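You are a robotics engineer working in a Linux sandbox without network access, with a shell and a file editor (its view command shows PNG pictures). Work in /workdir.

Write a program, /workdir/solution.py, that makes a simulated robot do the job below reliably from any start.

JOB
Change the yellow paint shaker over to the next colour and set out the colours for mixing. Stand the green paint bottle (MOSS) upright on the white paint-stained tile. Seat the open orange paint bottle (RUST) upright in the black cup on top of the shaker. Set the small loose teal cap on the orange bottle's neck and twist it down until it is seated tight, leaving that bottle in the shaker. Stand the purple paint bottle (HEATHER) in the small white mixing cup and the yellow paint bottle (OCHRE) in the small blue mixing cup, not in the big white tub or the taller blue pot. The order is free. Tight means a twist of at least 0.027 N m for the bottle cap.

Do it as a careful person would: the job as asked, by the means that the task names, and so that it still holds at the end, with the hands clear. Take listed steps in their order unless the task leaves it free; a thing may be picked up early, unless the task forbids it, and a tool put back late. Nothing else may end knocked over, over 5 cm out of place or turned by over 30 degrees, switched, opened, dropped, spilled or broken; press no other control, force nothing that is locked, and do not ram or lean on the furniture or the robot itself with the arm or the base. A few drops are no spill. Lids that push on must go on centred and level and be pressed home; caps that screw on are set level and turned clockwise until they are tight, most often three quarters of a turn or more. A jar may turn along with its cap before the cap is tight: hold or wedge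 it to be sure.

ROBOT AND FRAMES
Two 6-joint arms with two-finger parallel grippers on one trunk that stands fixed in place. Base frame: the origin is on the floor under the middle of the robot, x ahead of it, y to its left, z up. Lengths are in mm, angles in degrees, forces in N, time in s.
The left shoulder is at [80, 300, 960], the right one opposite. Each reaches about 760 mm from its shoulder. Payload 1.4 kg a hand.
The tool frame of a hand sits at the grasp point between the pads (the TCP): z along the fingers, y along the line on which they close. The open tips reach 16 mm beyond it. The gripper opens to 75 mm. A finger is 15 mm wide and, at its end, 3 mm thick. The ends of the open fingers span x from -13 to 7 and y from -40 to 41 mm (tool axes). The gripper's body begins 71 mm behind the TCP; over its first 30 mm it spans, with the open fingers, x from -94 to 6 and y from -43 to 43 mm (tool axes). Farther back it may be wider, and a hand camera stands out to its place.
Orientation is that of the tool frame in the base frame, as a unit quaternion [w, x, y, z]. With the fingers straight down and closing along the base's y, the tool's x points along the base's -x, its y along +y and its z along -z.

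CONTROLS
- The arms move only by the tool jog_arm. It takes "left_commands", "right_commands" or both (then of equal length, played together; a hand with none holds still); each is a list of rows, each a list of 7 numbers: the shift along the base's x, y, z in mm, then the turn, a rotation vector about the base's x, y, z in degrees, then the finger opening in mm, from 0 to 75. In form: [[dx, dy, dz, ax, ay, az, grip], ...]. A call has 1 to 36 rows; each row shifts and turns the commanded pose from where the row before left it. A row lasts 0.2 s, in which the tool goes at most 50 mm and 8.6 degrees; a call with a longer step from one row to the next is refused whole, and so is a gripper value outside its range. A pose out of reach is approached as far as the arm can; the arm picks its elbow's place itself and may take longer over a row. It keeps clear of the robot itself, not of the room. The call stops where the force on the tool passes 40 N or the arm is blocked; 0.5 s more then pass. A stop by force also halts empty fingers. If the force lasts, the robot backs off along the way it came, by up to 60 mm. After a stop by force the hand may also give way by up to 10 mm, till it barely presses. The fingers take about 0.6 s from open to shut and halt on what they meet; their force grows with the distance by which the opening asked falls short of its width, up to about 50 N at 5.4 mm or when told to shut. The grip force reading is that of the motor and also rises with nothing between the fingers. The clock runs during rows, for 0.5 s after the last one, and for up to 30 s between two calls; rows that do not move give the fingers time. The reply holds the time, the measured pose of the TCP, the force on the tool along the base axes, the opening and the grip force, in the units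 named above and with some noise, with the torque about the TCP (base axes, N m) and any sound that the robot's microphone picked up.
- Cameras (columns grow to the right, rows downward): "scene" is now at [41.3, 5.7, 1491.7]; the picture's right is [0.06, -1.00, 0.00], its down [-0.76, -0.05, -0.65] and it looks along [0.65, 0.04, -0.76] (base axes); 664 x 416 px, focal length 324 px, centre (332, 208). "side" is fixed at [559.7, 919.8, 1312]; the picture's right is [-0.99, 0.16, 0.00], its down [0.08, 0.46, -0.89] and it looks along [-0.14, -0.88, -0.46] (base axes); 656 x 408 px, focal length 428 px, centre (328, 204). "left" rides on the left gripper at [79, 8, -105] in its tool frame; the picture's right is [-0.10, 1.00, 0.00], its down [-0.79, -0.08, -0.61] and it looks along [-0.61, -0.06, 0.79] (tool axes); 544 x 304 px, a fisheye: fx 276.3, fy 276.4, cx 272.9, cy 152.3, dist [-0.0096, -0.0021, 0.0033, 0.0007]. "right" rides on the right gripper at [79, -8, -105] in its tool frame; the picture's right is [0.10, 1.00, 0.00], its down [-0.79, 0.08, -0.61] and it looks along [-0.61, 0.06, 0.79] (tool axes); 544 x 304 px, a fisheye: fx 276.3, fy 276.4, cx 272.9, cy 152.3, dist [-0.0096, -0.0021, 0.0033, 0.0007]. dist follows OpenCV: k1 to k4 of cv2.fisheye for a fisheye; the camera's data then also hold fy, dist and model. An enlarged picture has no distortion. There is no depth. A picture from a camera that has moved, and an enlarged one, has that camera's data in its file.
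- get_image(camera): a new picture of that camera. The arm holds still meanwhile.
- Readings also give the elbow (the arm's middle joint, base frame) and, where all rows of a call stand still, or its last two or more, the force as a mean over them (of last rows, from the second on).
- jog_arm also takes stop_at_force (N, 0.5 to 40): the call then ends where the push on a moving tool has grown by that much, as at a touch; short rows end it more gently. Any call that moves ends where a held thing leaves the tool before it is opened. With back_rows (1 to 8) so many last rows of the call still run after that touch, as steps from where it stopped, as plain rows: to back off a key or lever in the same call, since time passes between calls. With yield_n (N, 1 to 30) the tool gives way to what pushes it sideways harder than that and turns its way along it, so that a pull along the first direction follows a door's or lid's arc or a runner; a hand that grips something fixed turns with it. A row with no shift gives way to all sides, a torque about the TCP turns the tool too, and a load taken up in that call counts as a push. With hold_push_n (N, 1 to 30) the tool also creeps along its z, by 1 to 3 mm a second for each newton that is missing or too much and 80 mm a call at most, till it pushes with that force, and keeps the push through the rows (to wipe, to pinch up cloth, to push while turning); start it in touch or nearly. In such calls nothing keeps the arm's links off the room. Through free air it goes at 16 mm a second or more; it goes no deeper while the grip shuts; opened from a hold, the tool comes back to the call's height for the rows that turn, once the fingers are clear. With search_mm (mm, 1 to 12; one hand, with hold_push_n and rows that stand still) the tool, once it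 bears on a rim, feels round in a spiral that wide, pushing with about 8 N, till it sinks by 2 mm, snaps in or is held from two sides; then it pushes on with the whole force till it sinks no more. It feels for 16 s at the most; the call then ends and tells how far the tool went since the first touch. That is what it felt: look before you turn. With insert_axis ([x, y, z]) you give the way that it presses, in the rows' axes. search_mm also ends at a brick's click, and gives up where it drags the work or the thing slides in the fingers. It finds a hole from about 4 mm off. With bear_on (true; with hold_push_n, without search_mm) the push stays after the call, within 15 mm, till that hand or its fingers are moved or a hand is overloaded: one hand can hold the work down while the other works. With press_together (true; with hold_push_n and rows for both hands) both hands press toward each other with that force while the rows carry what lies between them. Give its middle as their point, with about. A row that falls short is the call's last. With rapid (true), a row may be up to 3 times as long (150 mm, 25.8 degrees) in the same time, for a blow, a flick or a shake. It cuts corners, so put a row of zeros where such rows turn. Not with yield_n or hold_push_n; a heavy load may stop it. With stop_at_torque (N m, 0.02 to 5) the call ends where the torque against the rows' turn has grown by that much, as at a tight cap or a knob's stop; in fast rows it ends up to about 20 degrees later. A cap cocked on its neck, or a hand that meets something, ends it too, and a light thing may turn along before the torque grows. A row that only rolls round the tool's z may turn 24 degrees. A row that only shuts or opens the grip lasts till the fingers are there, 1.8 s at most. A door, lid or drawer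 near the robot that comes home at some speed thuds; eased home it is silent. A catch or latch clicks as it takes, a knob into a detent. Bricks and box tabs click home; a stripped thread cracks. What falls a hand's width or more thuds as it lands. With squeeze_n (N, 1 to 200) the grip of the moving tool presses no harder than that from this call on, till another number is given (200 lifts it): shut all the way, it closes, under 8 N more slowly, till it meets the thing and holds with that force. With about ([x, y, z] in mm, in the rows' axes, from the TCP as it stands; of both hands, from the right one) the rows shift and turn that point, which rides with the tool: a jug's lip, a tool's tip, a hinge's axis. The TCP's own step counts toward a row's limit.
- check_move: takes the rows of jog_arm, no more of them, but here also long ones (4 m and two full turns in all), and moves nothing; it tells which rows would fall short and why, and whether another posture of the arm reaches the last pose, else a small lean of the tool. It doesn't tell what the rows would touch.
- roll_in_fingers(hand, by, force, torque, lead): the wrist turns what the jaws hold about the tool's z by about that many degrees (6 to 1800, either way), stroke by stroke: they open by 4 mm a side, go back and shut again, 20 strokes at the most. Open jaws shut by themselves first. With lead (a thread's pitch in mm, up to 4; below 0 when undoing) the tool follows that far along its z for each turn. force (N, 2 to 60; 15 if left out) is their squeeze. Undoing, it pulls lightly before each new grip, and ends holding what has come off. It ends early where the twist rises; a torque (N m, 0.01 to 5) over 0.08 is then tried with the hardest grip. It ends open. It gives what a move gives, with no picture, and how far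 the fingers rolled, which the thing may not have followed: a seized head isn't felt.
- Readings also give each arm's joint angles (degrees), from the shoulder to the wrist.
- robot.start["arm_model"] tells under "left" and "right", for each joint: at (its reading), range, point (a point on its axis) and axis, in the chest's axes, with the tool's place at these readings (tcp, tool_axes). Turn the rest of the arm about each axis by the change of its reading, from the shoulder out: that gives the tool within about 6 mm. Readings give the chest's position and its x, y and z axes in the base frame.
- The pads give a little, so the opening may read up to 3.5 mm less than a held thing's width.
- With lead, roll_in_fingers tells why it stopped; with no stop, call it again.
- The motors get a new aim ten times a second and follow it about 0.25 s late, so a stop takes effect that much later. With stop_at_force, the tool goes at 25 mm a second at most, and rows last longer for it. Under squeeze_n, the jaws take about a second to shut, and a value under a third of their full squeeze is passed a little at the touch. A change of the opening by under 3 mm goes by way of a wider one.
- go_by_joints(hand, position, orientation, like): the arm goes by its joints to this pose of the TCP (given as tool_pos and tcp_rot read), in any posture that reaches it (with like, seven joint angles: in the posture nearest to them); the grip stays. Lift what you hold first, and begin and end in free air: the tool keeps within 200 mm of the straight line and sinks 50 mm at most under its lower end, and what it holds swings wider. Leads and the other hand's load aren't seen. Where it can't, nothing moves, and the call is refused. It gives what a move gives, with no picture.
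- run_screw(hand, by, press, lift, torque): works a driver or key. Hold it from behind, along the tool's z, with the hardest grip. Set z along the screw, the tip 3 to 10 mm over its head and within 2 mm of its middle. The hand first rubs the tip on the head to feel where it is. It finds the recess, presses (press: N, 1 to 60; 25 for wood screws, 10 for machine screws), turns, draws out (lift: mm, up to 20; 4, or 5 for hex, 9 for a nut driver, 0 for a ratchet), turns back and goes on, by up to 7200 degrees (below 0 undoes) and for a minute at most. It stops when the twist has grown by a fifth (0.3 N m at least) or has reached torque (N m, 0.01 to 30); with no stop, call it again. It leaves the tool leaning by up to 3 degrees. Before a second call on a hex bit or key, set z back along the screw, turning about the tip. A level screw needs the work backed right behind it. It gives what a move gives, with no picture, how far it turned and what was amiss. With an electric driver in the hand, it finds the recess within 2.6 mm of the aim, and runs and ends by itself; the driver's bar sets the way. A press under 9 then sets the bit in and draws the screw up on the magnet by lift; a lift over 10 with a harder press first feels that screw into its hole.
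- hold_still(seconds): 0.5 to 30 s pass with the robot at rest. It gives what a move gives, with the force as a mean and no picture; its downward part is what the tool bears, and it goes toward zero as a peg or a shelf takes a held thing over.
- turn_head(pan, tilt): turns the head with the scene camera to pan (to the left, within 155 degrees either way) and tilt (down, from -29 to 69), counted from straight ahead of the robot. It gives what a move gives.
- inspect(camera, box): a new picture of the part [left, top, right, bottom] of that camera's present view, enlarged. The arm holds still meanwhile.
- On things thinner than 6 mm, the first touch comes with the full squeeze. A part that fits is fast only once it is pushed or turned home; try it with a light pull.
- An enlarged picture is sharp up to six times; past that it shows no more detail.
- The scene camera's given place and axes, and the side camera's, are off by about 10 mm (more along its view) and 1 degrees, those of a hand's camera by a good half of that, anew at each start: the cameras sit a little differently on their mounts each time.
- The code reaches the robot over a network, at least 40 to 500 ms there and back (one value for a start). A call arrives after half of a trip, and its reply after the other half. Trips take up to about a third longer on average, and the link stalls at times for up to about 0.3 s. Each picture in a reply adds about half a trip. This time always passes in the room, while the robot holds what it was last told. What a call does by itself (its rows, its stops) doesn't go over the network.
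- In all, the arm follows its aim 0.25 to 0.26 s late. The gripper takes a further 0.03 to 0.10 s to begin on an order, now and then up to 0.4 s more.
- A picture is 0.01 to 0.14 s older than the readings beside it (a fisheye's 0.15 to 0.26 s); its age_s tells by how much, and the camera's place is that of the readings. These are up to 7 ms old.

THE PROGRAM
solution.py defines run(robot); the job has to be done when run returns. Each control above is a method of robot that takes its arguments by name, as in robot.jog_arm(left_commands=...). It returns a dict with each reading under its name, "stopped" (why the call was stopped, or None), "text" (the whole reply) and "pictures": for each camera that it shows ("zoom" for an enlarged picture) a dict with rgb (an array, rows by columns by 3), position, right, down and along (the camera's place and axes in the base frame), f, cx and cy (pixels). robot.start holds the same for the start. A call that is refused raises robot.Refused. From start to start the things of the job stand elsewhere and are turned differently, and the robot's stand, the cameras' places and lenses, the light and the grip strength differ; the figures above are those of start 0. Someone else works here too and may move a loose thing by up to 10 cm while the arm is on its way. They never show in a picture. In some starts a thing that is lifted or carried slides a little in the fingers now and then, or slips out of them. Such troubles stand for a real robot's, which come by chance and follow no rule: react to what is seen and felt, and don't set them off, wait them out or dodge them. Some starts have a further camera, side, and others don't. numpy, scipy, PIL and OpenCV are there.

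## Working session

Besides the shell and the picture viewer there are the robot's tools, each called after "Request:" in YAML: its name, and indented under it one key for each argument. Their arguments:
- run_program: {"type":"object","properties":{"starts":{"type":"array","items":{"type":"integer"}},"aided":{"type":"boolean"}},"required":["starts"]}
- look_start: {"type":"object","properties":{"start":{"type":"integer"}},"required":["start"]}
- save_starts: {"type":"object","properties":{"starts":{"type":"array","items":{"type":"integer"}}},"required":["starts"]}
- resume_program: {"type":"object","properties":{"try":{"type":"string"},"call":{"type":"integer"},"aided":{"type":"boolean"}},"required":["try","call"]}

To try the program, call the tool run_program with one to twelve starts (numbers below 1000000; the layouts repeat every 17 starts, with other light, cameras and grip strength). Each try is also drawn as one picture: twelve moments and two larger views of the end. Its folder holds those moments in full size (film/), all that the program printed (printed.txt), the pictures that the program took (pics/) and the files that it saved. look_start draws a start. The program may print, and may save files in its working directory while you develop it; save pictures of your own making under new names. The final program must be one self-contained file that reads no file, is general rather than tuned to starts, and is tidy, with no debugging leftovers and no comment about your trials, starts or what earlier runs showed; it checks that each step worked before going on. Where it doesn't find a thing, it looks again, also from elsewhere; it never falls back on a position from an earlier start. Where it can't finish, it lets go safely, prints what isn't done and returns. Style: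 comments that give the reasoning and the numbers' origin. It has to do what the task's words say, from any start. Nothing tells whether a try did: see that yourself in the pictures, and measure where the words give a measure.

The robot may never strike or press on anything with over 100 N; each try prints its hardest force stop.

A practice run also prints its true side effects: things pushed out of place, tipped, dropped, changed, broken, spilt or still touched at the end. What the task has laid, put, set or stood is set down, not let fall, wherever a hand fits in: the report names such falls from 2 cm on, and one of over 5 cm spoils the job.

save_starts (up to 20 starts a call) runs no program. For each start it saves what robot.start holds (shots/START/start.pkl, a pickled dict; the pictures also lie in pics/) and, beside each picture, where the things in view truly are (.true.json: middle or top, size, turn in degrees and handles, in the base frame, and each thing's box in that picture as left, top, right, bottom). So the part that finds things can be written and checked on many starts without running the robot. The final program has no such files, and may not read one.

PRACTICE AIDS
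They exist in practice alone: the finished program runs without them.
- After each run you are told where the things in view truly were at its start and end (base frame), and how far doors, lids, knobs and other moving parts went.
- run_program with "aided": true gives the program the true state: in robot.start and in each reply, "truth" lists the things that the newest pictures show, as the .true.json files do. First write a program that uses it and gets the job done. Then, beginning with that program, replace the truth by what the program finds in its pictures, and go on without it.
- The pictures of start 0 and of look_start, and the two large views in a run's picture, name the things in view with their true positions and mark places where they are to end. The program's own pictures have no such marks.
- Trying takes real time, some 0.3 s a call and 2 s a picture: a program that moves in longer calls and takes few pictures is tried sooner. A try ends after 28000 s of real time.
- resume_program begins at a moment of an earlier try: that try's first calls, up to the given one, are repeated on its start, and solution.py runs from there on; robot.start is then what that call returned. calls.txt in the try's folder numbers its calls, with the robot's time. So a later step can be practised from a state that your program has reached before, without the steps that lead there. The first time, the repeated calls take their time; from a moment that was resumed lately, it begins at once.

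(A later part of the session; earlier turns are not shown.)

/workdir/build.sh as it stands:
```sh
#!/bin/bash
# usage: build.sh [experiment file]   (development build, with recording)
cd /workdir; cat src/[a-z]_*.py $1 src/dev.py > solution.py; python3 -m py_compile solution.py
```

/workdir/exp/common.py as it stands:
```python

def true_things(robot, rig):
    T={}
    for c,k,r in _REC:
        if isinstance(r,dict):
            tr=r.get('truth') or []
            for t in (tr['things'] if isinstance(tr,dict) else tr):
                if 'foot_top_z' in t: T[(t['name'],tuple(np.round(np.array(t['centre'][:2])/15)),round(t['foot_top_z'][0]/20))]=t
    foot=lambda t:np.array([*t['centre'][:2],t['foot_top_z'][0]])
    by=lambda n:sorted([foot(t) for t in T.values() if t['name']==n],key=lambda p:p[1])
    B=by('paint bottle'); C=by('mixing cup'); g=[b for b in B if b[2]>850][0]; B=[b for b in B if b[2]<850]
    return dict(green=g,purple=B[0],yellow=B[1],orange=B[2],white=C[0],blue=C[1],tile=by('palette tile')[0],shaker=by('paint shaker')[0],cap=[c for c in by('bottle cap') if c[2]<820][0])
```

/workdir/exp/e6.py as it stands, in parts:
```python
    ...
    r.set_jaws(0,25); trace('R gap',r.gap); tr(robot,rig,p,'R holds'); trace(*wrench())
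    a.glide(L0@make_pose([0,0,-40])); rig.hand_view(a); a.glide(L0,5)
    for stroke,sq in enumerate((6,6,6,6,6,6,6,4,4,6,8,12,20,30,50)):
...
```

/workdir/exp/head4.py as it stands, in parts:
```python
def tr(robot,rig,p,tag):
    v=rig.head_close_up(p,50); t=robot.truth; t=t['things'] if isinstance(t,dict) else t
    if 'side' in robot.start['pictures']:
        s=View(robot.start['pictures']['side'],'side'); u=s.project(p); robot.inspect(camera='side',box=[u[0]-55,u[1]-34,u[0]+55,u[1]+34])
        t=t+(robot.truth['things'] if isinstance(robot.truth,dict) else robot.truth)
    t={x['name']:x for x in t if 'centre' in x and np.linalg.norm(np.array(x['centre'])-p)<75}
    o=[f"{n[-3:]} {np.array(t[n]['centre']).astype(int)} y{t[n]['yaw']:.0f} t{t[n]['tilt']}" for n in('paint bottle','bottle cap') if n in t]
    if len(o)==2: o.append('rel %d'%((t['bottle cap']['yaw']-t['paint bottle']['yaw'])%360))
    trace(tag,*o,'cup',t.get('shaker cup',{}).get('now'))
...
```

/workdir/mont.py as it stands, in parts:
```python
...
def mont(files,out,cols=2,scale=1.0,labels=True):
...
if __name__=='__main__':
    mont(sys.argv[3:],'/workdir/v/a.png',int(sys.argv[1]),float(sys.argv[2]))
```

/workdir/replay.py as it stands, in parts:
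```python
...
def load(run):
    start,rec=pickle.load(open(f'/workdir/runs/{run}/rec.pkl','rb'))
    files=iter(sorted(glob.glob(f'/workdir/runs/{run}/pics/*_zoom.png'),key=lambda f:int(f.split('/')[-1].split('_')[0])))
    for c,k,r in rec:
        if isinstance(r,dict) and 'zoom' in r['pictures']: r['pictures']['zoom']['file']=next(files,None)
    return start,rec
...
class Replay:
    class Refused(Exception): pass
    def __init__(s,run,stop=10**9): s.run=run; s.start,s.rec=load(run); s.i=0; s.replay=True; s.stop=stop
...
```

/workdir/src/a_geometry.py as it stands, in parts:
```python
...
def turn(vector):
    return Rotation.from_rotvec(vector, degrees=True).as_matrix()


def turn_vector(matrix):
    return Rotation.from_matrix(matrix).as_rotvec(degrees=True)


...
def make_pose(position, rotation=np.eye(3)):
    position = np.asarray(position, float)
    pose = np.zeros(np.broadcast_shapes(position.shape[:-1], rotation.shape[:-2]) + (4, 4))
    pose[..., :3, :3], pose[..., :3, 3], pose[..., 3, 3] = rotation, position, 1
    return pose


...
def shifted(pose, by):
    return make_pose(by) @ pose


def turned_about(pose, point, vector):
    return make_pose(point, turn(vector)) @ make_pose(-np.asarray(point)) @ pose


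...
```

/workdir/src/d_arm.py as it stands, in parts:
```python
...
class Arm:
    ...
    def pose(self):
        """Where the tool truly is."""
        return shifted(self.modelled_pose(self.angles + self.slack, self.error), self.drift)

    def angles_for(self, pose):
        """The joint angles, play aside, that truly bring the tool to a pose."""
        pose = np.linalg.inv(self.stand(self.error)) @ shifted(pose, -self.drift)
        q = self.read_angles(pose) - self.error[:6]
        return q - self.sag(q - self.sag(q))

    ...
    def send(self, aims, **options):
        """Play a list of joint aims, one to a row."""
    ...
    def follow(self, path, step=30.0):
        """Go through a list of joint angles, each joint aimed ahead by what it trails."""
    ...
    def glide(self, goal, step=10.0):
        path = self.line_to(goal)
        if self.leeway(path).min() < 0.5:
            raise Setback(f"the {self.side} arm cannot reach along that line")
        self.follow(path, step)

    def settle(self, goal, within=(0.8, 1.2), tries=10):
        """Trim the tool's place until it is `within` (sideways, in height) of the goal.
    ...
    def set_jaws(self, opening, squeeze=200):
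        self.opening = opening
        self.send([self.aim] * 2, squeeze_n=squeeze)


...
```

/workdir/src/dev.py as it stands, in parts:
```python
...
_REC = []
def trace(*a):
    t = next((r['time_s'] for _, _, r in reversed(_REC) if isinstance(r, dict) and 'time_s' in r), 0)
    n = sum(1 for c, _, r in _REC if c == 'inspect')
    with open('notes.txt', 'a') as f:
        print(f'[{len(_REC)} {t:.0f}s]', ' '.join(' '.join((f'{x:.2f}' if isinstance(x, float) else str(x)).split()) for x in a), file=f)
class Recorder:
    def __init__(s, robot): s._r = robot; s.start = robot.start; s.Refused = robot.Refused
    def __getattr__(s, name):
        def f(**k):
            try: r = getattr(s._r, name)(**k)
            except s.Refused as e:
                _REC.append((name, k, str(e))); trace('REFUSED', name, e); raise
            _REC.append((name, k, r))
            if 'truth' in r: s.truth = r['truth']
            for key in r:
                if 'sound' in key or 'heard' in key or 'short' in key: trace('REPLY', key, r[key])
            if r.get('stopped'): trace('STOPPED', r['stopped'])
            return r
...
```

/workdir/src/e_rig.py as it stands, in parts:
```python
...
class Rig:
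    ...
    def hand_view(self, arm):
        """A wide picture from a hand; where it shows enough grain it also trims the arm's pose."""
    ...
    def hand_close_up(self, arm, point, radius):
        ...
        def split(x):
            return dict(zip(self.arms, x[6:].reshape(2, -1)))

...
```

Request:
run_program:
  starts: [0]
  aided: true

```text
start 0: the program ran to its end; ended at 592 s after 603 calls; force stops 0; side effects: none; picture: runs/011_start0/film.png
truly, at the start (base frame, mm): paint bottle middle [520.0, 150.0, 900.0], turned -90.0 degrees; palette tile middle [538.0, 426.0, 803.0], turned -11.0 degrees; paint bottle middle [512.0, 240.0, 834.0], turned -106.0 degrees; paint shaker cup top [520.0, 150.0, 866.0], turned -90.0 degrees; paint bottle middle [480.0, -400.0, 834.0], turned -90.0 degrees; mixing cup middle [633.0, -426.0, 821.0], turned 66.0 degrees; paint bottle middle [480.0, -260.0, 834.0], turned -90.0 degrees; mixing cup middle [648.0, -121.0, 821.0], turned 20.0 degrees; bottle cap middle [480.0, -260.0, 863.0], turned -90.0 degrees; bottle cap middle [460.0, 250.0, 811.0], turned -90.0 degrees; bottle cap middle [520.0, 150.0, 929.0], turned -90.0 degrees; shaker cup middle [520.0, 150.0, 865.0], slid to -0.0 (shut 0.0, open 4.0); paint shaker middle [520.0, 150.0, 828.0], turned -90.0 degrees; bottle cap middle [480.0, -400.0, 863.0], turned -90.0 degrees
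truly, at the end (base frame, mm): paint bottle middle [543.0, 426.0, 841.0], turned -70.0 degrees; palette tile middle [538.0, 426.0, 803.0], turned -11.0 degrees; paint bottle middle [529.0, 145.0, 900.0], turned -107.0 degrees; paint shaker cup top [527.0, 145.0, 866.0], turned -91.0 degrees; paint bottle middle [480.0, -400.0, 834.0], turned -90.0 degrees; mixing cup middle [633.0, -426.0, 821.0], turned 66.0 degrees; paint bottle middle [480.0, -260.0, 834.0], turned -90.0 degrees; mixing cup middle [648.0, -121.0, 821.0], turned 20.0 degrees; bottle cap middle [529.0, 145.0, 929.0], turned -108.0 degrees; shaker cup middle [527.0, 145.0, 865.0], slid to -0.0 (shut 0.0, open 4.0); paint shaker middle [527.0, 145.0, 828.0], turned -91.0 degrees; bottle cap middle [543.0, 426.0, 870.0], turned -70.0 degrees; flat paintbrush middle [755.0, 210.0, 806.0], turned 86.0 degrees; bottle cap middle [480.0, -260.0, 863.0], turned -90.0 degrees; left-hand brick wing wall middle [695.0, 376.0, 806.0], turned -87.0 degrees; rinse jar middle [860.0, 30.0, 842.0], turned -90.0 degrees
truly, parts that move: shaker cup slides from 0 (shut) to 4 (open) mm: -0 at the start, -0 to 1.6 on the way, -0 at the end
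```

```bash
cd /workdir; tail -n +34 runs/011_start0/notes.txt | cut -c1-200
```

```text
[118 145s] reg left [-0.44 -0.8 0.32] [0.83 0.35 0.84]
[118 145s] bottle [-0.14 0.4 0. ] [-0.15 0.34 0. ]
[122 150s] reg left [ 1.79 -2.13 1.14] [ 2.87 -0.02 1.99]
[122 150s] seen [-0.11 -0.05 0. ] [0.65]
[123 152s] miss [-3.08 2.04 -1.54]
[127 156s] True [-0.26 -0.59 -0.16]
[128 158s] gap 16.90
[130 158s] gripped cap [460 249 811] y-90 t0 cup None
[132 160s] in hand [ 2.39 -0.33 0.5 ] [ 0.01 -9.33 0.52] [0.59] 16.90
[136 166s] reg left [-1.87 -0.47 -1.52] [1.31 0.48 0.47]
[147 174s] above tle [520 150 900] y-106 t0 cap [518 150 937] y-110 t9 rel 356 cup None
[148 174s] reg left [-0.87 -1.16 -0.35] [0.7 0.14 0.13]
[149 176s] down [0.02 0.19 2.72] [ 3. -1.4 0.6]
[151 176s] down tle [520 150 900] y-106 t0 cap [519 150 935] y-110 t9 rel 356 cup None
[154 178s] let go tle [520 150 900] y-105 t0 cap [520 150 931] y-107 t0 rel 358 cup -0.00
[157 180s] left tle [520 150 900] y-105 t0 cap [520 150 931] y-107 t0 rel 358 cup -0.00
[163 194s] reg failed right
[165 197s] reg failed right
[176 207s] R False [-0.43 -0.71 -0.05]
[177 207s] reg failed right
[179 207s] R there tle [520 150 900] y-105 t0 cap [520 150 931] y-107 t0 rel 358 cup -0.00
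[180 209s] R gap 23.70
[182 209s] R holds tle [519 150 900] y-105 t0 cap [519 150 931] y-107 t0 rel 358 cup -0.00
[188 216s] [ 1.43 0.38 0.35 2.33 -3.17 2.67 1.87 -0.6 0.05 -1.17 1.17 0. ] [0.44 0.5 0.42 2.75 1.77 2.13 0.32 0.41 0.3 1.86 1.77 1.63]
[190 218s] reg left [ 0.96 -0.48 2.29] [ 1.71 -0.17 2.42]
[196 225s] L True [-0.37 0.22 -1.14]
[197 225s] reg left [-0.44 -0.77 -0.49] [ 1.52 -0.13 1.94]
[199 228s] stroke 0 sq 6 16.30
[201 228s] shut tle [519 150 900] y-105 t0 cap [519 150 931] y-107 t0 rel 358 cup -0.00
[202 230s] turned [-0.29 0.61 -1.5 ] 16.10 23.70 [ 0.4 -0.37 1.6 ]
[204 230s] stroke tle [519 150 900] y-105 t0 cap [519 150 931] y-130 t0 rel 335 cup -0.00
[205 232s] turned [ 0.61 0.98 -1.18] 16.10 23.70 [ 0.39 -0.37 1.6 ]
[207 232s] stroke tle [519 150 900] y-105 t0 cap [519 150 930] y-156 t0 rel 309 cup -0.00
[220 247s] dW [-0.05 0.05 -0.22 0. 3.83 0.83 -1.43 -0.53 0.68 0.5 0. 3.33]
[222 247s] open tle [518 150 900] y-105 t0 cap [519 150 930] y-156 t0 rel 309 cup -0.00
[224 250s] L True [-0.59 0.14 0.83]
[225 250s] reg left [ 0.26 -0.04 0.72] [ 1.79 -0.17 2.66]
[227 253s] stroke 1 sq 6 16.60
[229 253s] shut tle [518 150 900] y-105 t0 cap [518 150 930] y-156 t0 rel 309 cup -0.00
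[230 255s] turned [-0. -0.03 1.51] 16.10 23.70 [ 0.25 -0.41 1.54]
[232 255s] stroke tle [518 150 900] y-105 t0 cap [519 150 930] y-175 t0 rel 290 cup -0.00
[233 258s] turned [0.91 0.24 1.94] 16.10 23.70 [ 0.25 -0.41 1.54]
[235 258s] stroke tle [518 150 900] y-105 t0 cap [519 150 930] y159 t0 rel 264 cup -0.00
[248 272s] dW [-0.13 -0.02 -0.32 -0.67 2.83 3.33 0.45 0.3 0.38 7.67 -4. 1.5 ]
[250 272s] open tle [518 150 900] y-105 t0 cap [519 150 930] y159 t0 rel 264 cup -0.00
[251 275s] L True [0.09 0.57 0.43]
[252 275s] reg left [-0.16 0.07 -1.08] [ 1.63 -0.1 1.58]
[254 278s] stroke 2 sq 6 16.60
[256 278s] shut tle [518 150 900] y-105 t0 cap [518 150 930] y159 t0 rel 264 cup -0.00
[257 280s] turned [-0.42 1.23 -1.39] 16.60 23.70 [ 0.32 -0.6 1.19]
[259 280s] stroke tle [519 150 900] y-105 t0 cap [519 150 930] y134 t0 rel 239 cup -0.00
[260 282s] turned [ 0.7 1.7 -0.81] 16.60 23.70 [ 0.32 -0.6 1.19]
[262 282s] stroke tle [519 150 900] y-105 t0 cap [519 150 930] y108 t0 rel 213 cup -0.00
[275 297s] dW [ 0.3 0.32 0.32 -2.5 -1.33 -2.33 -0.77 -0.25 0.67 0. 1. 0.83]
[277 297s] open tle [518 150 900] y-105 t0 cap [518 150 930] y108 t0 rel 213 cup -0.00
[279 301s] L True [-0.01 -0.09 0.33]
[280 301s] reg left [0.07 0.12 0.1 ] [1.69 0.02 1.68]
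[282 303s] stroke 3 sq 6 17.10
[284 303s] shut tle [518 150 900] y-105 t0 cap [518 150 930] y108 t0 rel 213 cup -0.00
[285 305s] turned [-0.12 0.66 0.01] 17.10 23.70 [ 0.23 -0.6 1.36]
[287 305s] stroke tle [518 150 900] y-105 t0 cap [518 150 930] y82 t0 rel 187 cup -0.00
[288 307s] turned [0.61 0.84 0.09] 17.10 23.70 [ 0.23 -0.6 1.36]
[290 307s] stroke tle [518 150 900] y-105 t0 cap [518 150 930] y56 t0 rel 161 cup -0.00
[303 322s] dW [-0.35 0.27 0.1 -3.83 1.67 -1.83 -2.58 0.17 0.48 -1. -4.67 1. ]
[305 322s] open tle [518 150 900] y-105 t0 cap [518 151 930] y56 t0 rel 161 cup -0.00
[312 330s] L True [0.2 0.64 0.25]
[313 330s] reg left [-0.34 -0.64 0.17] [1.57 0.05 1.85]
[315 332s] stroke 4 sq 6 17.30
[317 332s] shut tle [518 150 900] y-105 t0 cap [518 151 930] y56 t0 rel 161 cup -0.00
[318 334s] turned [0.18 0.2 0.46] 17.30 23.70 [ 0.29 -0.65 1.59]
[320 334s] stroke tle [518 150 900] y-106 t0 cap [519 150 929] y30 t0 rel 136 cup -0.00
[321 336s] turned [0.47 0.36 0.97] 17.30 23.70 [ 0.29 -0.65 1.59]
[323 336s] stroke tle [518 150 900] y-106 t0 cap [518 150 929] y4 t0 rel 110 cup -0.00
[336 351s] dW [-0.23 0.2 0.15 -2.17 0. -1.5 0.62 -0.08 0.93 0. -1.83 1.5 ]
[338 351s] open tle [518 151 900] y-105 t0 cap [518 151 929] y4 t0 rel 109 cup -0.00
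[342 356s] L True [-0.53 0.25 0.01]
[343 356s] reg left [ 0.07 -0.9 0.13] [ 1.88 -0.08 1.99]
[345 358s] stroke 5 sq 6 17.20
[347 358s] shut tle [518 151 900] y-105 t0 cap [518 151 929] y4 t0 rel 109 cup -0.00
[348 361s] turned [-0.22 0.26 0.2 ] 17.20 23.70 [ 0.38 -0.7 1.56]
[350 361s] stroke tle [518 151 900] y-105 t0 cap [518 151 929] y-21 t0 rel 84 cup -0.00
[351 363s] turned [0.56 0.62 0.49] 17.20 23.70 [ 0.38 -0.7 1.56]
[353 363s] stroke tle [518 151 900] y-105 t0 cap [518 151 929] y-47 t0 rel 58 cup -0.00
[366 377s] dW [ 0.27 -0.18 -0.05 -3.17 2.17 2.5 -0.22 0.03 0.82 0.17 -1.17 0.33]
[368 377s] open tle [518 151 900] y-105 t0 cap [518 151 929] y-47 t0 rel 58 cup -0.00
[376 386s] L True [ 0.49 -0.08 -0.29]
[377 386s] reg left [-0.35 -0.81 -0.11] [ 1.79 -0.07 1.88]
[379 388s] stroke 6 sq 6 17.00
[381 388s] shut tle [518 151 900] y-105 t0 cap [518 151 929] y-47 t0 rel 58 cup -0.00
[382 390s] turned [-0.41 -0.03 -0.04] 17.00 23.70 [-0.06 -0.62 1.43]
[384 390s] stroke tle [517 151 901] y-105 t0 cap [518 151 929] y-74 t0 rel 31 cup -0.00
[385 393s] turned [-0.22 -0.07 0.47] 17.00 23.70 [-0.1 -0.63 1.39]
[387 393s] stroke tle [517 151 900] y-105 t0 cap [517 151 929] y-98 t0 rel 7 cup -0.00
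[400 407s] dW [ 0.38 0.02 0.07 1. -0.33 -2.5 0.13 -0.23 0.62 0. -3.33 2.33]
[402 407s] open tle [517 151 900] y-105 t0 cap [517 151 929] y-98 t0 rel 7 cup -0.00
[407 414s] L True [0.1 0.02 0.79]
[408 414s] reg left [-0.54 -0.95 -0.09] [ 1.56 -0.02 1.79]
[410 416s] stroke 7 sq 4 16.60
[412 416s] shut tle [517 151 900] y-105 t0 cap [517 151 929] y-98 t0 rel 7 cup -0.00
[413 418s] turned [-1.07 1.28 0.7 ] 17.20 23.70 [-0.29 -0.55 1.25]
[415 418s] stroke tle [517 151 900] y-105 t0 cap [517 151 929] y-102 t0 rel 3 cup -0.00
[416 420s] turned [-0.4 1.06 1.13] 16.90 23.70 [-0.29 -0.55 1.25]
[418 420s] stroke tle [517 151 900] y-105 t0 cap [517 151 929] y-102 t0 rel 3 cup -0.00
[431 435s] dW [-0.03 0. 0.07 -4. 1.83 -0.33 -1.93 -0.63 0.07 6.17 -1.83 4. ]
[433 435s] open tle [517 151 900] y-105 t0 cap [517 151 929] y-102 t0 rel 3 cup -0.00
[440 442s] L True [0.61 0.05 0.87]
[441 442s] reg left [-0.3 -1.09 -0.1 ] [ 1.54 -0.21 1.69]
[443 445s] stroke 8 sq 4 16.10
[445 445s] shut tle [517 151 900] y-105 t0 cap [517 151 929] y-102 t0 rel 3 cup -0.00
[446 447s] turned [-0.79 0.61 0.05] 17.30 23.70 [-0.29 -0.5 1.24]
[448 447s] stroke tle [517 151 900] y-105 t0 cap [517 151 929] y-107 t0 rel 358 cup -0.00
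[449 450s] turned [-0.58 1.66 0.63] 16.80 23.70 [-0.29 -0.5 1.24]
[451 450s] stroke tle [517 151 900] y-105 t0 cap [517 151 929] y-107 t0 rel 358 cup -0.00
[464 464s] dW [-0.18 -0.13 0.05 -0.83 2.33 -0.5 -0.3 -0.63 0.95 4.67 -1.17 1.83]
[466 464s] open tle [517 151 900] y-105 t0 cap [517 151 929] y-107 t0 rel 358 cup -0.00
[477 475s] L False [-1.18 0.37 1.21]
[478 475s] reg left [-0.09 -0.54 0.22] [ 1.6 -0.25 1.92]
[480 478s] stroke 9 sq 6 16.30
[482 478s] shut tle [517 151 900] y-105 t0 cap [517 151 929] y-107 t0 rel 358 cup -0.00
[483 480s] turned [-2.18 3.08 1.32] 16.50 23.70 [-0.32 -0.52 1.24]
[485 480s] stroke tle [518 151 900] y-105 t0 cap [518 151 929] y-107 t0 rel 358 cup 0.10
[486 483s] STOPPED stopped in row 7 (left hand): the held thing left the tool; the commanded pose is now the measured one
[486 483s] SETBACK the left arm stopped: stopped in row 7 (left hand): the held thing left the tool; the commanded pose is now the measured one time_s: 482.7 left_tool_pos: [522.3, 164.1, 938.6] left_
[489 487s] L True [-0.45 -0.03 0.13]
[490 487s] reg left [-0.05 0.09 0.15] [ 1.55 -0.16 2.06]
[492 490s] stroke 10 sq 8 15.90
[494 490s] shut tle [519 148 901] y-105 t2 cap [519 147 929] y-107 t2 rel 358 cup 0.10
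[495 492s] turned [-1.55 0.44 -0.26] 16.50 23.70 [-0.76 -0.61 1.64]
[497 492s] stroke tle [519 148 901] y-106 t2 cap [519 147 929] y-107 t2 rel 359 cup 0.20
[498 495s] STOPPED stopped in row 7 (left hand): the held thing left the tool; the commanded pose is now the measured one
[498 495s] SETBACK the left arm stopped: stopped in row 7 (left hand): the held thing left the tool; the commanded pose is now the measured one time_s: 494.6 left_tool_pos: [520.9, 161.8, 935.5] left_
[501 499s] L True [-0.27 0.29 0.59]
[502 499s] reg left [ 0.3 0.38 -0.36] [1.85 0.22 1.71]
[504 502s] stroke 11 sq 12 15.80
[506 502s] shut tle [522 146 901] y-106 t3 cap [522 145 929] y-108 t3 rel 358 cup 0.10
[507 504s] STOPPED stopped in row 7 (left hand): the held thing left the tool; the commanded pose is now the measured one
[507 504s] SETBACK the left arm stopped: stopped in row 7 (left hand): the held thing left the tool; the commanded pose is now the measured one time_s: 504.2 left_tool_pos: [513.4, 156.6, 941.8] left_
[509 507s] L True [ 0.19 0.37 -0.97]
[510 507s] reg left [-0.12 -0.42 0.08] [1.86 0.2 1.78]
[512 509s] stroke 12 sq 20 0.00
[514 509s] shut tle [525 143 900] y-106 t6 cap [525 140 928] y-108 t6 rel 358 cup 1.60
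[515 512s] turned [0.06 0.55 0.76] 0.00 23.80 [ 4.02 -3.64 0.9 ]
[517 512s] stroke tle [525 143 900] y-106 t6 cap [525 140 928] y-108 t6 rel 358 cup 1.50
[518 514s] turned [2.15 1.14 0.59] 0.00 23.80 [ 4.01 -3.68 0.85]
[520 514s] stroke tle [525 143 900] y-106 t6 cap [525 140 928] y-108 t6 rel 358 cup 1.20
[533 528s] dW [-0.08 -0.15 0.12 4. -5.83 2. 2.08 0.02 1.13 3. -6.5 1. ]
[535 528s] open tle [525 143 901] y-106 t6 cap [526 140 929] y-108 t6 rel 358 cup 0.10
[541 535s] L True [ 0.26 0.02 -0.56]
[542 535s] reg left [-0.49 -1.01 -0.14] [1.69 0.23 1.65]
[544 538s] stroke 13 sq 30 0.00
[546 538s] shut tle [526 142 901] y-106 t7 cap [527 139 929] y-107 t7 rel 359 cup 0.80
[547 540s] turned [-0.23 0.87 -0.98] 0.00 23.80 [ 4.98 -3.95 2.04]
[549 540s] stroke tle [526 142 901] y-106 t7 cap [527 139 929] y-107 t7 rel 359 cup 0.60
[550 542s] turned [ 0.77 1.54 -1.3 ] 0.00 23.80 [ 4.94 -3.98 1.95]
[552 542s] stroke tle [526 142 901] y-106 t7 cap [527 139 929] y-107 t7 rel 359 cup 0.40
[565 556s] dW [ 0.25 0.32 -0.17 -1. -1.33 4.17 -3.35 -0.28 -1.68 8. -19.67 1.17]
[567 556s] open tle [529 141 901] y-107 t7 cap [529 138 929] y-109 t7 rel 358 cup 0.30
[571 562s] L True [-0.12 0.28 -1.08]
[572 562s] reg left [-0.3 -0.76 -0.02] [1.63 0.23 1.62]
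[574 564s] stroke 14 sq 50 0.00
[576 564s] shut tle [528 142 902] y-107 t7 cap [528 138 930] y-108 t7 rel 359 cup -0.00
[577 566s] turned [-0.58 0.58 -2.25] 0.00 23.80 [ 6.8 -4.68 2.92]
[579 566s] stroke tle [528 142 902] y-107 t7 cap [528 138 930] y-108 t7 rel 359 cup -0.00
[580 568s] turned [-0.44 1.12 -2.52] 0.00 23.80 [ 6.77 -4.68 2.83]
[582 568s] stroke tle [528 142 902] y-107 t7 cap [528 138 930] y-108 t7 rel 359 cup -0.00
[595 583s] dW [ -0.22 0.22 -0.22 -1.5 2.67 1.33 -3.97 -0.78 -1.02 4.67 -11.5 -1.17]
[597 583s] open tle [530 140 902] y-107 t7 cap [530 136 930] y-109 t7 rel 358 cup -0.00
[603 591s] end tle [529 145 900] y-107 t0 cap [529 145 929] y-108 t0 rel 359 cup -0.00
```

```bash
cd /workdir; cat > pic.py <<'EOF'
import sys,replay,mont,cv2
run=sys.argv[1]; cols=int(sys.argv[2]); sc=float(sys.argv[3]); st,rec=replay.load(run); ims=[]
for a in sys.argv[4:]:
    lo,*hi=map(int,a.split('-'))
    for i in range(lo,(hi[0] if hi else lo)+1):
        if i>len(rec): break
        c,k,r=rec[i-1]
        if c=='inspect':
            im=cv2.imread(r['pictures']['zoom']['file']); s=416/im.shape[0]; im=cv2.resize(im,None,fx=min(s,664/im.shape[1]),fy=min(s,664/im.shape[1]),interpolation=cv2.INTER_AREA); im=(255*(im/255)**0.75).astype('uint8'); cv2.putText(im,f"{i} {k['camera']}",(5,22),0,0.8,(0,255,0),2); ims.append(im)
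mont.mont(ims,'/workdir/v/a.png',cols,sc); print(len(ims))
EOF
python3 pic.py 011_start0 3 0.8 197-201 206-207 431-433
```

```text
8
```

View /workdir/v/a.png

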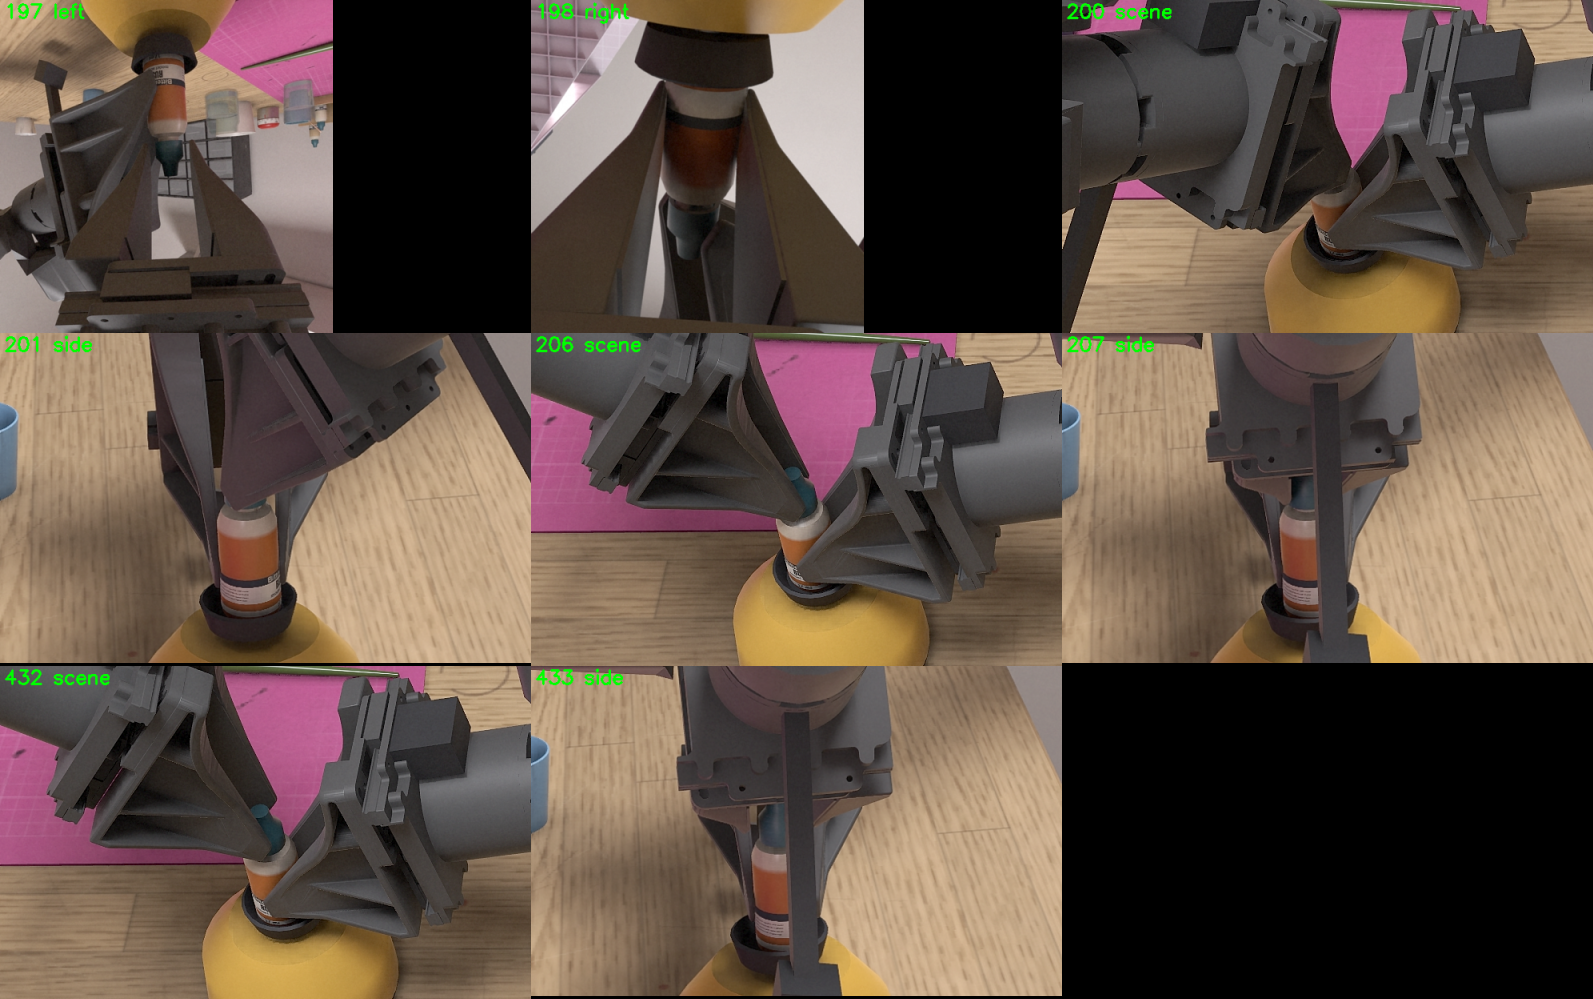

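```bash
cd /workdir; python3 - <<'EOF'
import replay,cv2,mont
st,rec=replay.load('011_start0'); ims=[]
for i in (203,206,417,449,484,496):
    im=cv2.imread(rec[i-1][2]['pictures']['zoom']['file']); im=(255*(im/255)**0.7).astype('uint8'); ims.append(im[110:330,230:450])
mont.mont(ims,'v/a.png',3,2.0)
EOF
```

```text
Traceback (most recent call last):
  File "<stdin>", line 4, in <module>
KeyError: 'zoom'
```

View /workdir/v/a.png

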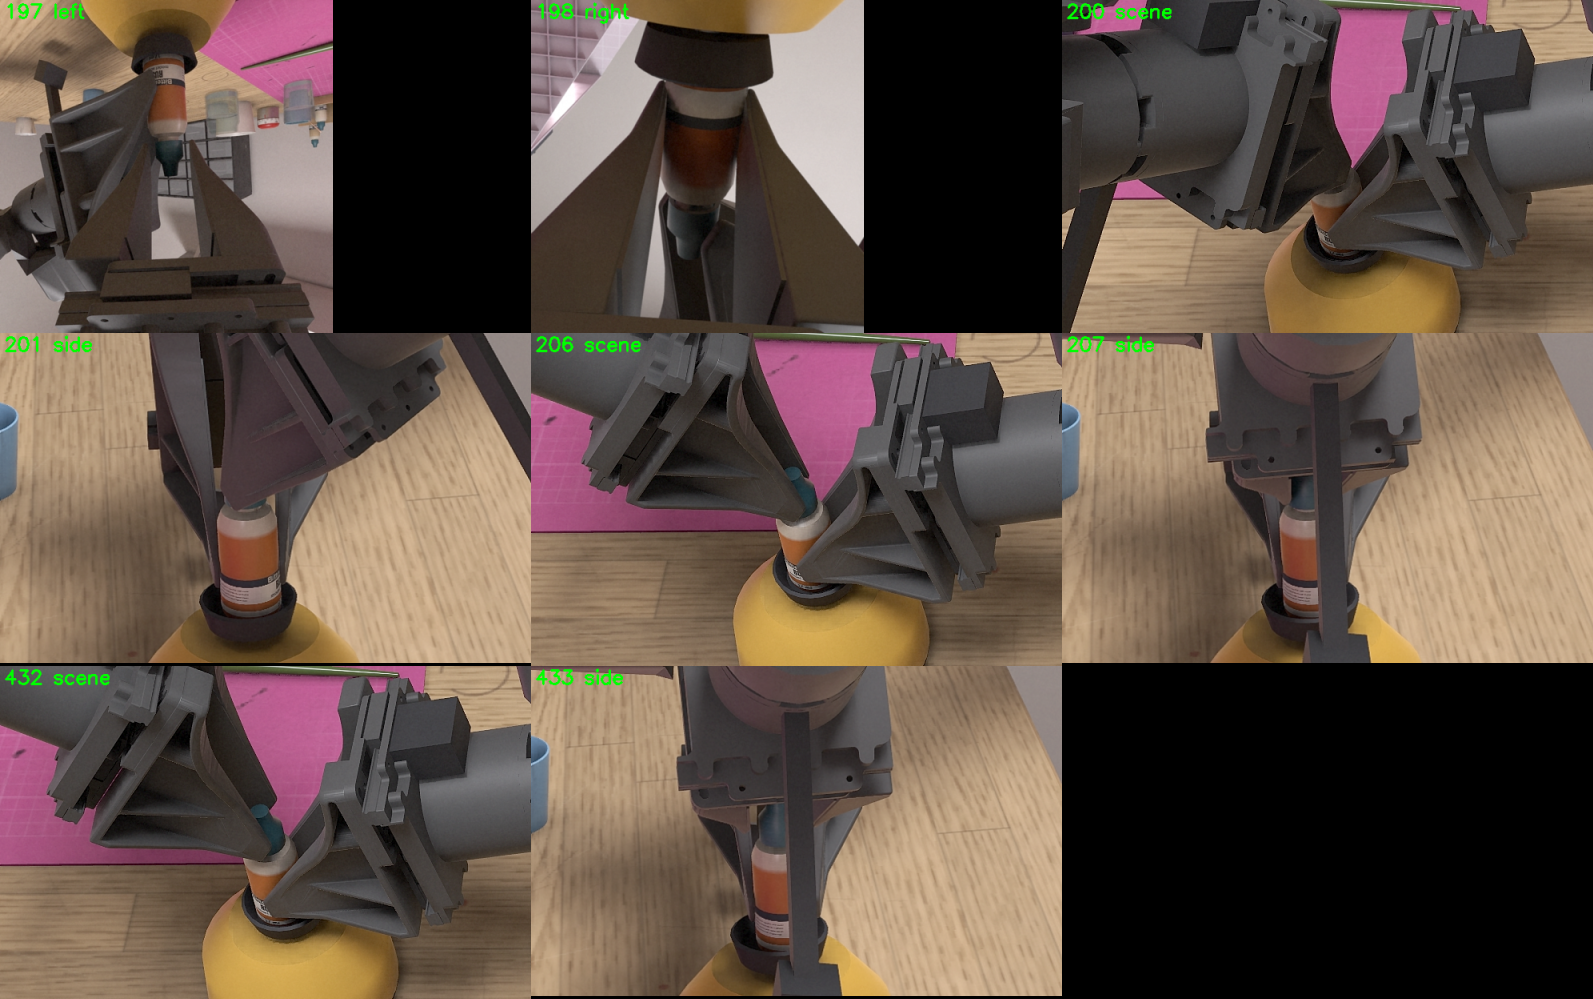

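```bash
cd /workdir; python3 - <<'EOF'
import replay,cv2,mont
st,rec=replay.load('011_start0'); ims=[]
for i in (203,206,417,450,484,496):
    im=cv2.imread(rec[i-1][2]['pictures']['zoom']['file']); im=(255*(im/255)**0.7).astype('uint8'); ims.append(im[110:330,230:450])
mont.mont(ims,'v/a.png',3,1.8)
EOF
```

```text
(no output)
```

View /workdir/v/a.png

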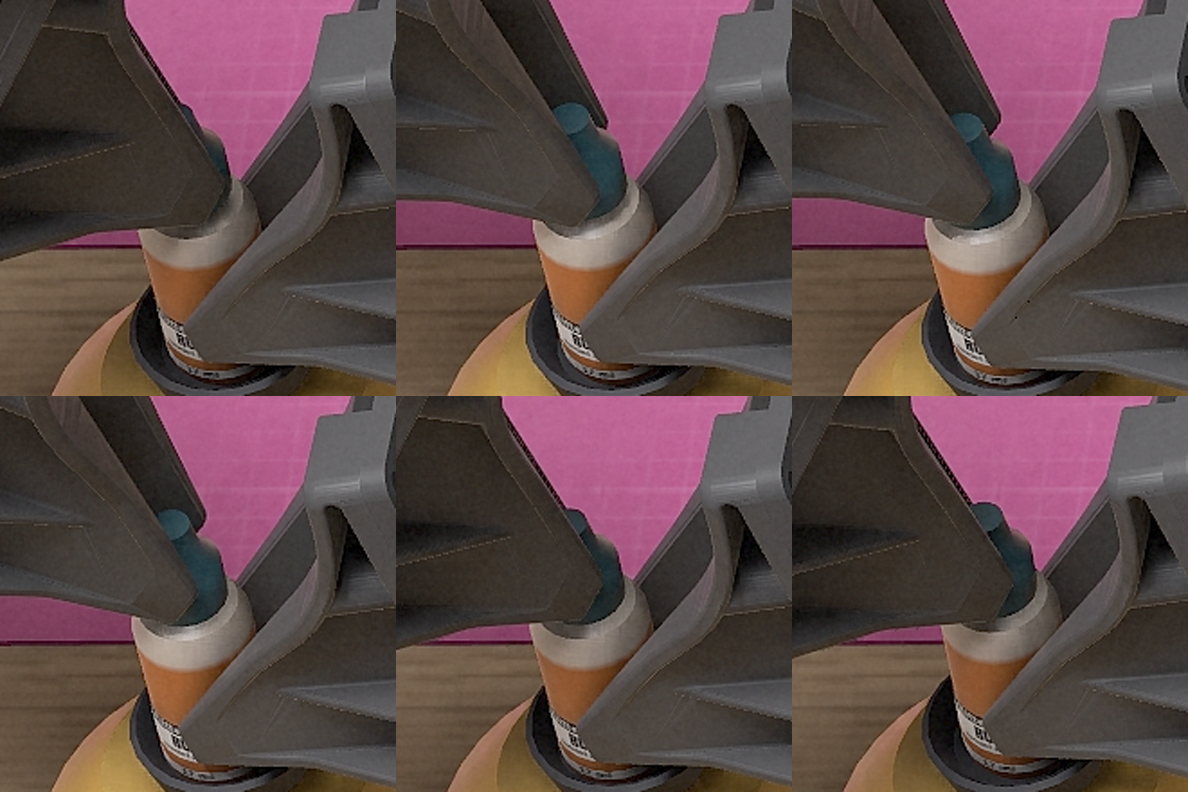

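```bash
cd /workdir; sed -n '1,3p;178,190p' runs/011_start0/calls.txt | cut -c1-150; python3 - <<'EOF'
import re
s=open('src/dev.py').read()
s=s.replace("""    def __init__(s, robot): s._r = robot; s.start = robot.start; s.Refused = robot.Refused
""","""    def __init__(s, robot):
        s._r = robot; s.start = robot.start; s.Refused = robot.Refused; s._old = []
        if globals().get('RESUME') and 'replay' not in vars(robot):
            import sys; sys.path.insert(0, '/workdir'); import replay
            s.start, old = replay.load(RESUME[0]); s._old = old[:RESUME[1]]; s._withpic = replay.withpic
""")
s=s.replace("""            try: r = getattr(s._r, name)(**k)
""","""            try:
                if len(_REC) < len(s._old):
                    c, _, r = s._old[len(_REC)]; assert c == name, ('diverged', len(_REC), c, name)
                    if isinstance(r, str): raise s.Refused(r)
                    r = s._withpic(0, 0, r)
                else: r = getattr(s._r, name)(**k)
""")
open('src/dev.py','w').write(s)
s=open('replay.py').read()
s=s.replace("if isinstance(r,dict) and 'zoom' in r['pictures']: r","if isinstance(r,dict) and 'zoom' in r['pictures'] and 'file' not in r['pictures']['zoom']: r")
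open('replay.py','w').write(s)
s=open('exp/e6.py').read()
s=s[:s.index("    a.glide(L0@make_pose([0,0,-40]))")]
s+='''    L0=shifted(L0,turn([0,0,-35])@[3.5,0,-1.2]); L0=turned_about(L0,p,[0,0,-3])
    a.glide(L0@make_pose([0,0,-40])); rig.hand_view(a); a.glide(L0,5)
    def twist(to,**o):
        y0=turn_vector(a.pose[:3,:3]@L0[:3,:3].T)[2]; send=a.send; a.send=lambda aims:send(aims,**o); stopped=False
        ra=a.rows_along; a.rows_along=lambda path,step:np.array(path[1:])
        try: a.follow([a.angles_for(turned_about(L0,p,[0,0,t])) for t in np.linspace(y0,-to,2+int((to+y0)/2))[1:]])
        except Setback as e: stopped=True
        a.send=send; a.rows_along=ra; y=turn_vector(a.pose[:3,:3]@L0[:3,:3].T)[2]
        trace('turned',o,y,a.pose[:3,3]-turned_about(L0,p,[0,0,y])[:3,3],a.gap,r.gap,'lag',a.aim-a.angles,_REC[-1][2]['left_ft_torque']); return stopped
    def tq(tag):
        rig.hand_close_up(r,p-[0,0,15],50); t=robot.truth; t=t['things'] if isinstance(t,dict) else t
        t={x['name']:x for x in t if 'centre' in x and np.linalg.norm(np.array(x['centre'])-p)<75}
        trace(tag,*[f"{n[-3:]} {np.array(t[n]['centre']).astype(int)} y{t[n]['yaw']:.0f} t{t[n]['tilt']}" for n in('paint bottle','bottle cap') if n in t],'cup',t.get('shaker cup',{}).get('now'))
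    for stroke,(sq,T) in enumerate(((12,.02),(12,.03),(12,.04),(12,.05),(12,.05),(12,.04),(12,.03),(12,.03),(12,.03),(12,.05),(12,.08),(20,.12),(30,.2),(50,.3))):
        a.settle(L0); a.set_jaws(0,sq); trace('stroke',stroke,'sq',sq,a.gap)
        if twist(50,stop_at_torque=T) and stroke<7: tq('early'); twist(50)
        tq('end'); a.set_jaws(25); y=turn_vector(a.pose[:3,:3]@L0[:3,:3].T)[2]
        a.follow([a.angles_for(turned_about(L0,p,[0,0,t])) for t in np.linspace(y,0,12)[1:]])
    tr(robot,rig,p,'last'); a.glide(a.pose@make_pose([0,0,-50])); r.set_jaws(36); r.glide(Rb); tr(robot,rig,p,'end')
RESUME=('011_start0',188)
'''
open('exp/e7.py','w').write(s)
EOF
./build.sh "exp/common.py exp/head4.py exp/e7.py"
```

```text
1 3.4 s jog_arm
2 7.8 s jog_arm
3 8.9 s turn_head
178 207.1 s inspect
179 207.2 s inspect
180 208.8 s jog_arm
181 209.0 s inspect
182 209.1 s inspect
183 210.2 s hold_still
184 211.3 s hold_still
185 212.4 s hold_still
186 213.5 s hold_still
187 214.6 s hold_still
188 215.7 s hold_still
189 217.7 s jog_arm
190 217.7 s inspect
```

Request:
resume_program:
  try: "011_start0"
  call: 188
  aided: true

```text
start 0: the program ran to its end; ended at 421 s after 130 calls; force stops 0; side effects: none; picture: runs/012_start0/film.png
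truly, at the start (base frame, mm): paint bottle middle [520.0, 150.0, 900.0], turned -90.0 degrees; palette tile middle [538.0, 426.0, 803.0], turned -11.0 degrees; paint bottle middle [512.0, 240.0, 834.0], turned -106.0 degrees; paint shaker cup top [520.0, 150.0, 866.0], turned -90.0 degrees; paint bottle middle [480.0, -400.0, 834.0], turned -90.0 degrees; mixing cup middle [633.0, -426.0, 821.0], turned 66.0 degrees; paint bottle middle [480.0, -260.0, 834.0], turned -90.0 degrees; mixing cup middle [648.0, -121.0, 821.0], turned 20.0 degrees; bottle cap middle [480.0, -260.0, 863.0], turned -90.0 degrees; bottle cap middle [460.0, 250.0, 811.0], turned -90.0 degrees; bottle cap middle [520.0, 150.0, 929.0], turned -90.0 degrees; shaker cup middle [520.0, 150.0, 865.0], slid to -0.0 (shut 0.0, open 4.0); paint shaker middle [520.0, 150.0, 828.0], turned -90.0 degrees; bottle cap middle [480.0, -400.0, 863.0], turned -90.0 degrees
truly, at the end (base frame, mm): paint bottle middle [543.0, 426.0, 841.0], turned -70.0 degrees; palette tile middle [538.0, 426.0, 803.0], turned -11.0 degrees; paint bottle middle [519.0, 152.0, 900.0], turned -109.0 degrees; paint shaker cup top [520.0, 150.0, 866.0], turned -90.0 degrees; paint bottle middle [480.0, -400.0, 834.0], turned -90.0 degrees; mixing cup middle [633.0, -426.0, 821.0], turned 66.0 degrees; paint bottle middle [480.0, -260.0, 834.0], turned -90.0 degrees; mixing cup middle [648.0, -121.0, 821.0], turned 20.0 degrees; bottle cap middle [519.0, 152.0, 929.0], turned -111.0 degrees; shaker cup middle [520.0, 150.0, 865.0], slid to -0.0 (shut 0.0, open 4.0); paint shaker middle [520.0, 150.0, 828.0], turned -90.0 degrees; bottle cap middle [543.0, 426.0, 870.0], turned -70.0 degrees; flat paintbrush middle [755.0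, 210.0, 806.0], turned 86.0 degrees; bottle cap middle [480.0, -260.0, 863.0], turned -90.0 degrees; left-hand brick wing wall middle [695.0, 376.0, 806.0], turned -87.0 degrees; rinse jar middle [860.0, 30.0, 842.0], turned -90.0 degrees
truly, parts that move: shaker cup slides from 0 (shut) to 4 (open) mm: -0 at the start, -0 to 0.2 on the way, -0 at the end
```

```bash
cd /workdir; ls runs | tail -2; tail -n +55 runs/012*/notes.txt | cut -c1-200
```

```text
011_start0
012_start0
[180 209s] R gap 23.70
[182 209s] R holds tle [519 150 900] y-105 t0 cap [519 150 931] y-107 t0 rel 358 cup -0.00
[188 216s] [ 1.43 0.38 0.35 2.33 -3.17 2.67 1.87 -0.6 0.05 -1.17 1.17 0. ] [0.44 0.5 0.42 2.75 1.77 2.13 0.32 0.41 0.3 1.86 1.77 1.63]
[190 228s] reg left [ 0.95 -0.49 2.33] [ 1.7 -0.17 2.46]
[196 236s] stroke 0 sq 12 16.00
[197 244s] turned {'stop_at_torque': 0.02} -49.55 [-0.22 0.33 0.68] 16.00 23.70 lag [-0.22 1.51 -1.53 1.62 -0.47 -0.99] [0.05, -0.01, 0.06]
[198 244s] end tle [518 151 900] y-105 t0 cap [518 151 930] y-156 t0 cup -0.00
[203 252s] stroke 1 sq 12 16.00
[204 260s] turned {'stop_at_torque': 0.03} -49.89 [-0.48 0.04 0.41] 15.90 23.70 lag [-0.17 0.95 -0.74 0.59 -0.15 -0.4 ] [0.05, -0.03, 0.05]
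[205 260s] end tle [517 151 900] y-105 t0 cap [517 151 930] y156 t0 cup -0.00
[208 266s] stroke 2 sq 12 16.40
[209 276s] turned {'stop_at_torque': 0.04} -49.74 [-0.44 -0.05 0.86] 16.40 23.70 lag [-0.31 1.56 -1.53 1.55 -0.58 -0.79] [0.04, 0.01, 0.05]
[210 276s] end tle [517 151 900] y-105 t0 cap [517 151 930] y106 t0 cup -0.00
[218 286s] stroke 3 sq 12 16.80
[219 295s] turned {'stop_at_torque': 0.05} -49.94 [-0.53 -0.44 0.99] 16.80 23.70 lag [-0.33 1.4 -1.26 1.2 -0.47 -0.5 ] [0.14, -0.01, 0.06]
[220 295s] end tle [517 151 900] y-105 t0 cap [517 152 930] y56 t0 cup -0.00
[226 303s] stroke 4 sq 12 16.90
[227 311s] turned {'stop_at_torque': 0.05} -49.81 [-0.53 0.53 0.01] 16.90 23.70 lag [-0.17 1.41 -1.53 1.42 -0.36 -0.49] [0.11, 0.03, 0.1]
[228 311s] end tle [517 151 900] y-105 t0 cap [517 152 929] y7 t0 cup -0.00
[238 322s] stroke 5 sq 12 16.80
[239 331s] turned {'stop_at_torque': 0.04} -49.72 [-0.76 -0.15 -0.37] 16.80 23.70 lag [-0.37 1.68 -1.93 1.94 -0.76 -0.89] [0.04, -0.02, 0.08]
[240 331s] end tle [517 151 901] y-105 t0 cap [517 151 929] y-43 t0 cup -0.00
[246 339s] stroke 6 sq 12 16.80
[247 350s] turned {'stop_at_torque': 0.03} -49.97 [-0.84 0.24 0.4 ] 16.80 23.70 lag [-0.22 1.47 -1.54 1.33 -0.38 -0.29] [0.08, 0.0, 0.08]
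[248 350s] end tle [517 151 900] y-105 t0 cap [517 151 929] y-93 t0 cup -0.00
[255 359s] stroke 7 sq 12 16.60
[256 360s] STOPPED stopped in row 3 (left hand): the torque grew by the amount asked; the commanded pose is now the measured one
[256 360s] turned {'stop_at_torque': 0.03} -2.01 [-0.24 1.71 0.19] 16.60 23.70 lag [0. 0. 0. 0. 0. 0.] [0.03, 0.11, -0.06]
[257 360s] end tle [517 151 900] y-105 t0 cap [518 151 929] y-96 t0 cup 0.00
[267 369s] stroke 8 sq 12 16.40
[268 370s] STOPPED stopped in row 3 (left hand): the torque grew by the amount asked; the commanded pose is now the measured one
[268 370s] turned {'stop_at_torque': 0.03} -1.54 [ 0.45 1.46 -1.17] 16.30 23.70 lag [0. 0. 0. 0. 0. 0.] [0.01, 0.12, -0.08]
[269 370s] end tle [517 151 900] y-105 t0 cap [517 151 929] y-100 t0 cup 0.00
[276 378s] stroke 9 sq 12 16.20
[277 380s] STOPPED stopped in row 5 (left hand): the torque grew by the amount asked; the commanded pose is now the measured one
[277 380s] turned {'stop_at_torque': 0.05} -7.62 [ 0.12 2.19 -0.81] 16.20 23.70 lag [0. 0. 0. 0. 0. 0.] [0.01, 0.04, 0.06]
[278 380s] end tle [517 152 900] y-105 t0 cap [517 152 929] y-108 t0 cup -0.00
[281 384s] stroke 10 sq 12 15.90
[282 386s] STOPPED stopped in row 3 (left hand): the torque grew by the amount asked; the commanded pose is now the measured one
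[282 386s] turned {'stop_at_torque': 0.08} -2.52 [ 0.58 1.59 -0.96] 15.80 23.70 lag [0. 0. 0. 0. 0. 0.] [0.01, 0.05, 0.05]
[283 386s] end tle [517 152 900] y-105 t0 cap [517 152 929] y-107 t0 cup 0.00
[288 391s] stroke 11 sq 20 15.70
[289 392s] STOPPED stopped in row 3 (left hand): the torque grew by the amount asked; the commanded pose is now the measured one
[289 392s] turned {'stop_at_torque': 0.12} -2.70 [ 0.63 1.97 -0.83] 15.70 23.70 lag [0. 0. 0. 0. 0. 0.] [-0.01, 0.08, 0.02]
[290 392s] end tle [517 152 900] y-105 t0 cap [517 152 929] y-108 t0 cup -0.00
[297 400s] stroke 12 sq 30 15.50
[298 402s] STOPPED stopped in row 4 (left hand): the torque grew by the amount asked; the commanded pose is now the measured one
[298 402s] turned {'stop_at_torque': 0.2} -5.01 [1.77 1.7 0.85] 15.60 23.70 lag [0. 0. 0. 0. 0. 0.] [0.04, 0.06, 0.06]
[299 402s] end tle [518 152 900] y-106 t0 cap [518 152 929] y-108 t1 cup 0.10
[307 410s] stroke 13 sq 50 15.40
[308 412s] STOPPED stopped in row 6 (left hand): the torque grew by the amount asked; the commanded pose is now the measured one
[308 412s] turned {'stop_at_torque': 0.3} -6.01 [ 2.2 2.82 -1.5 ] 15.30 23.80 lag [0. 0. 0. 0. 0. 0.] [-0.03, 0.09, 0.15]
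[309 412s] end tle [519 152 900] y-109 t1 cap [520 152 929] y-111 t1 cup 0.20
[313 415s] last tle [519 152 901] y-109 t1 cap [520 152 929] y-111 t1 rel 358 cup -0.00
[318 420s] end tle [519 152 900] y-109 t0 cap [519 152 929] y-111 t0 rel 358 cup -0.00
```

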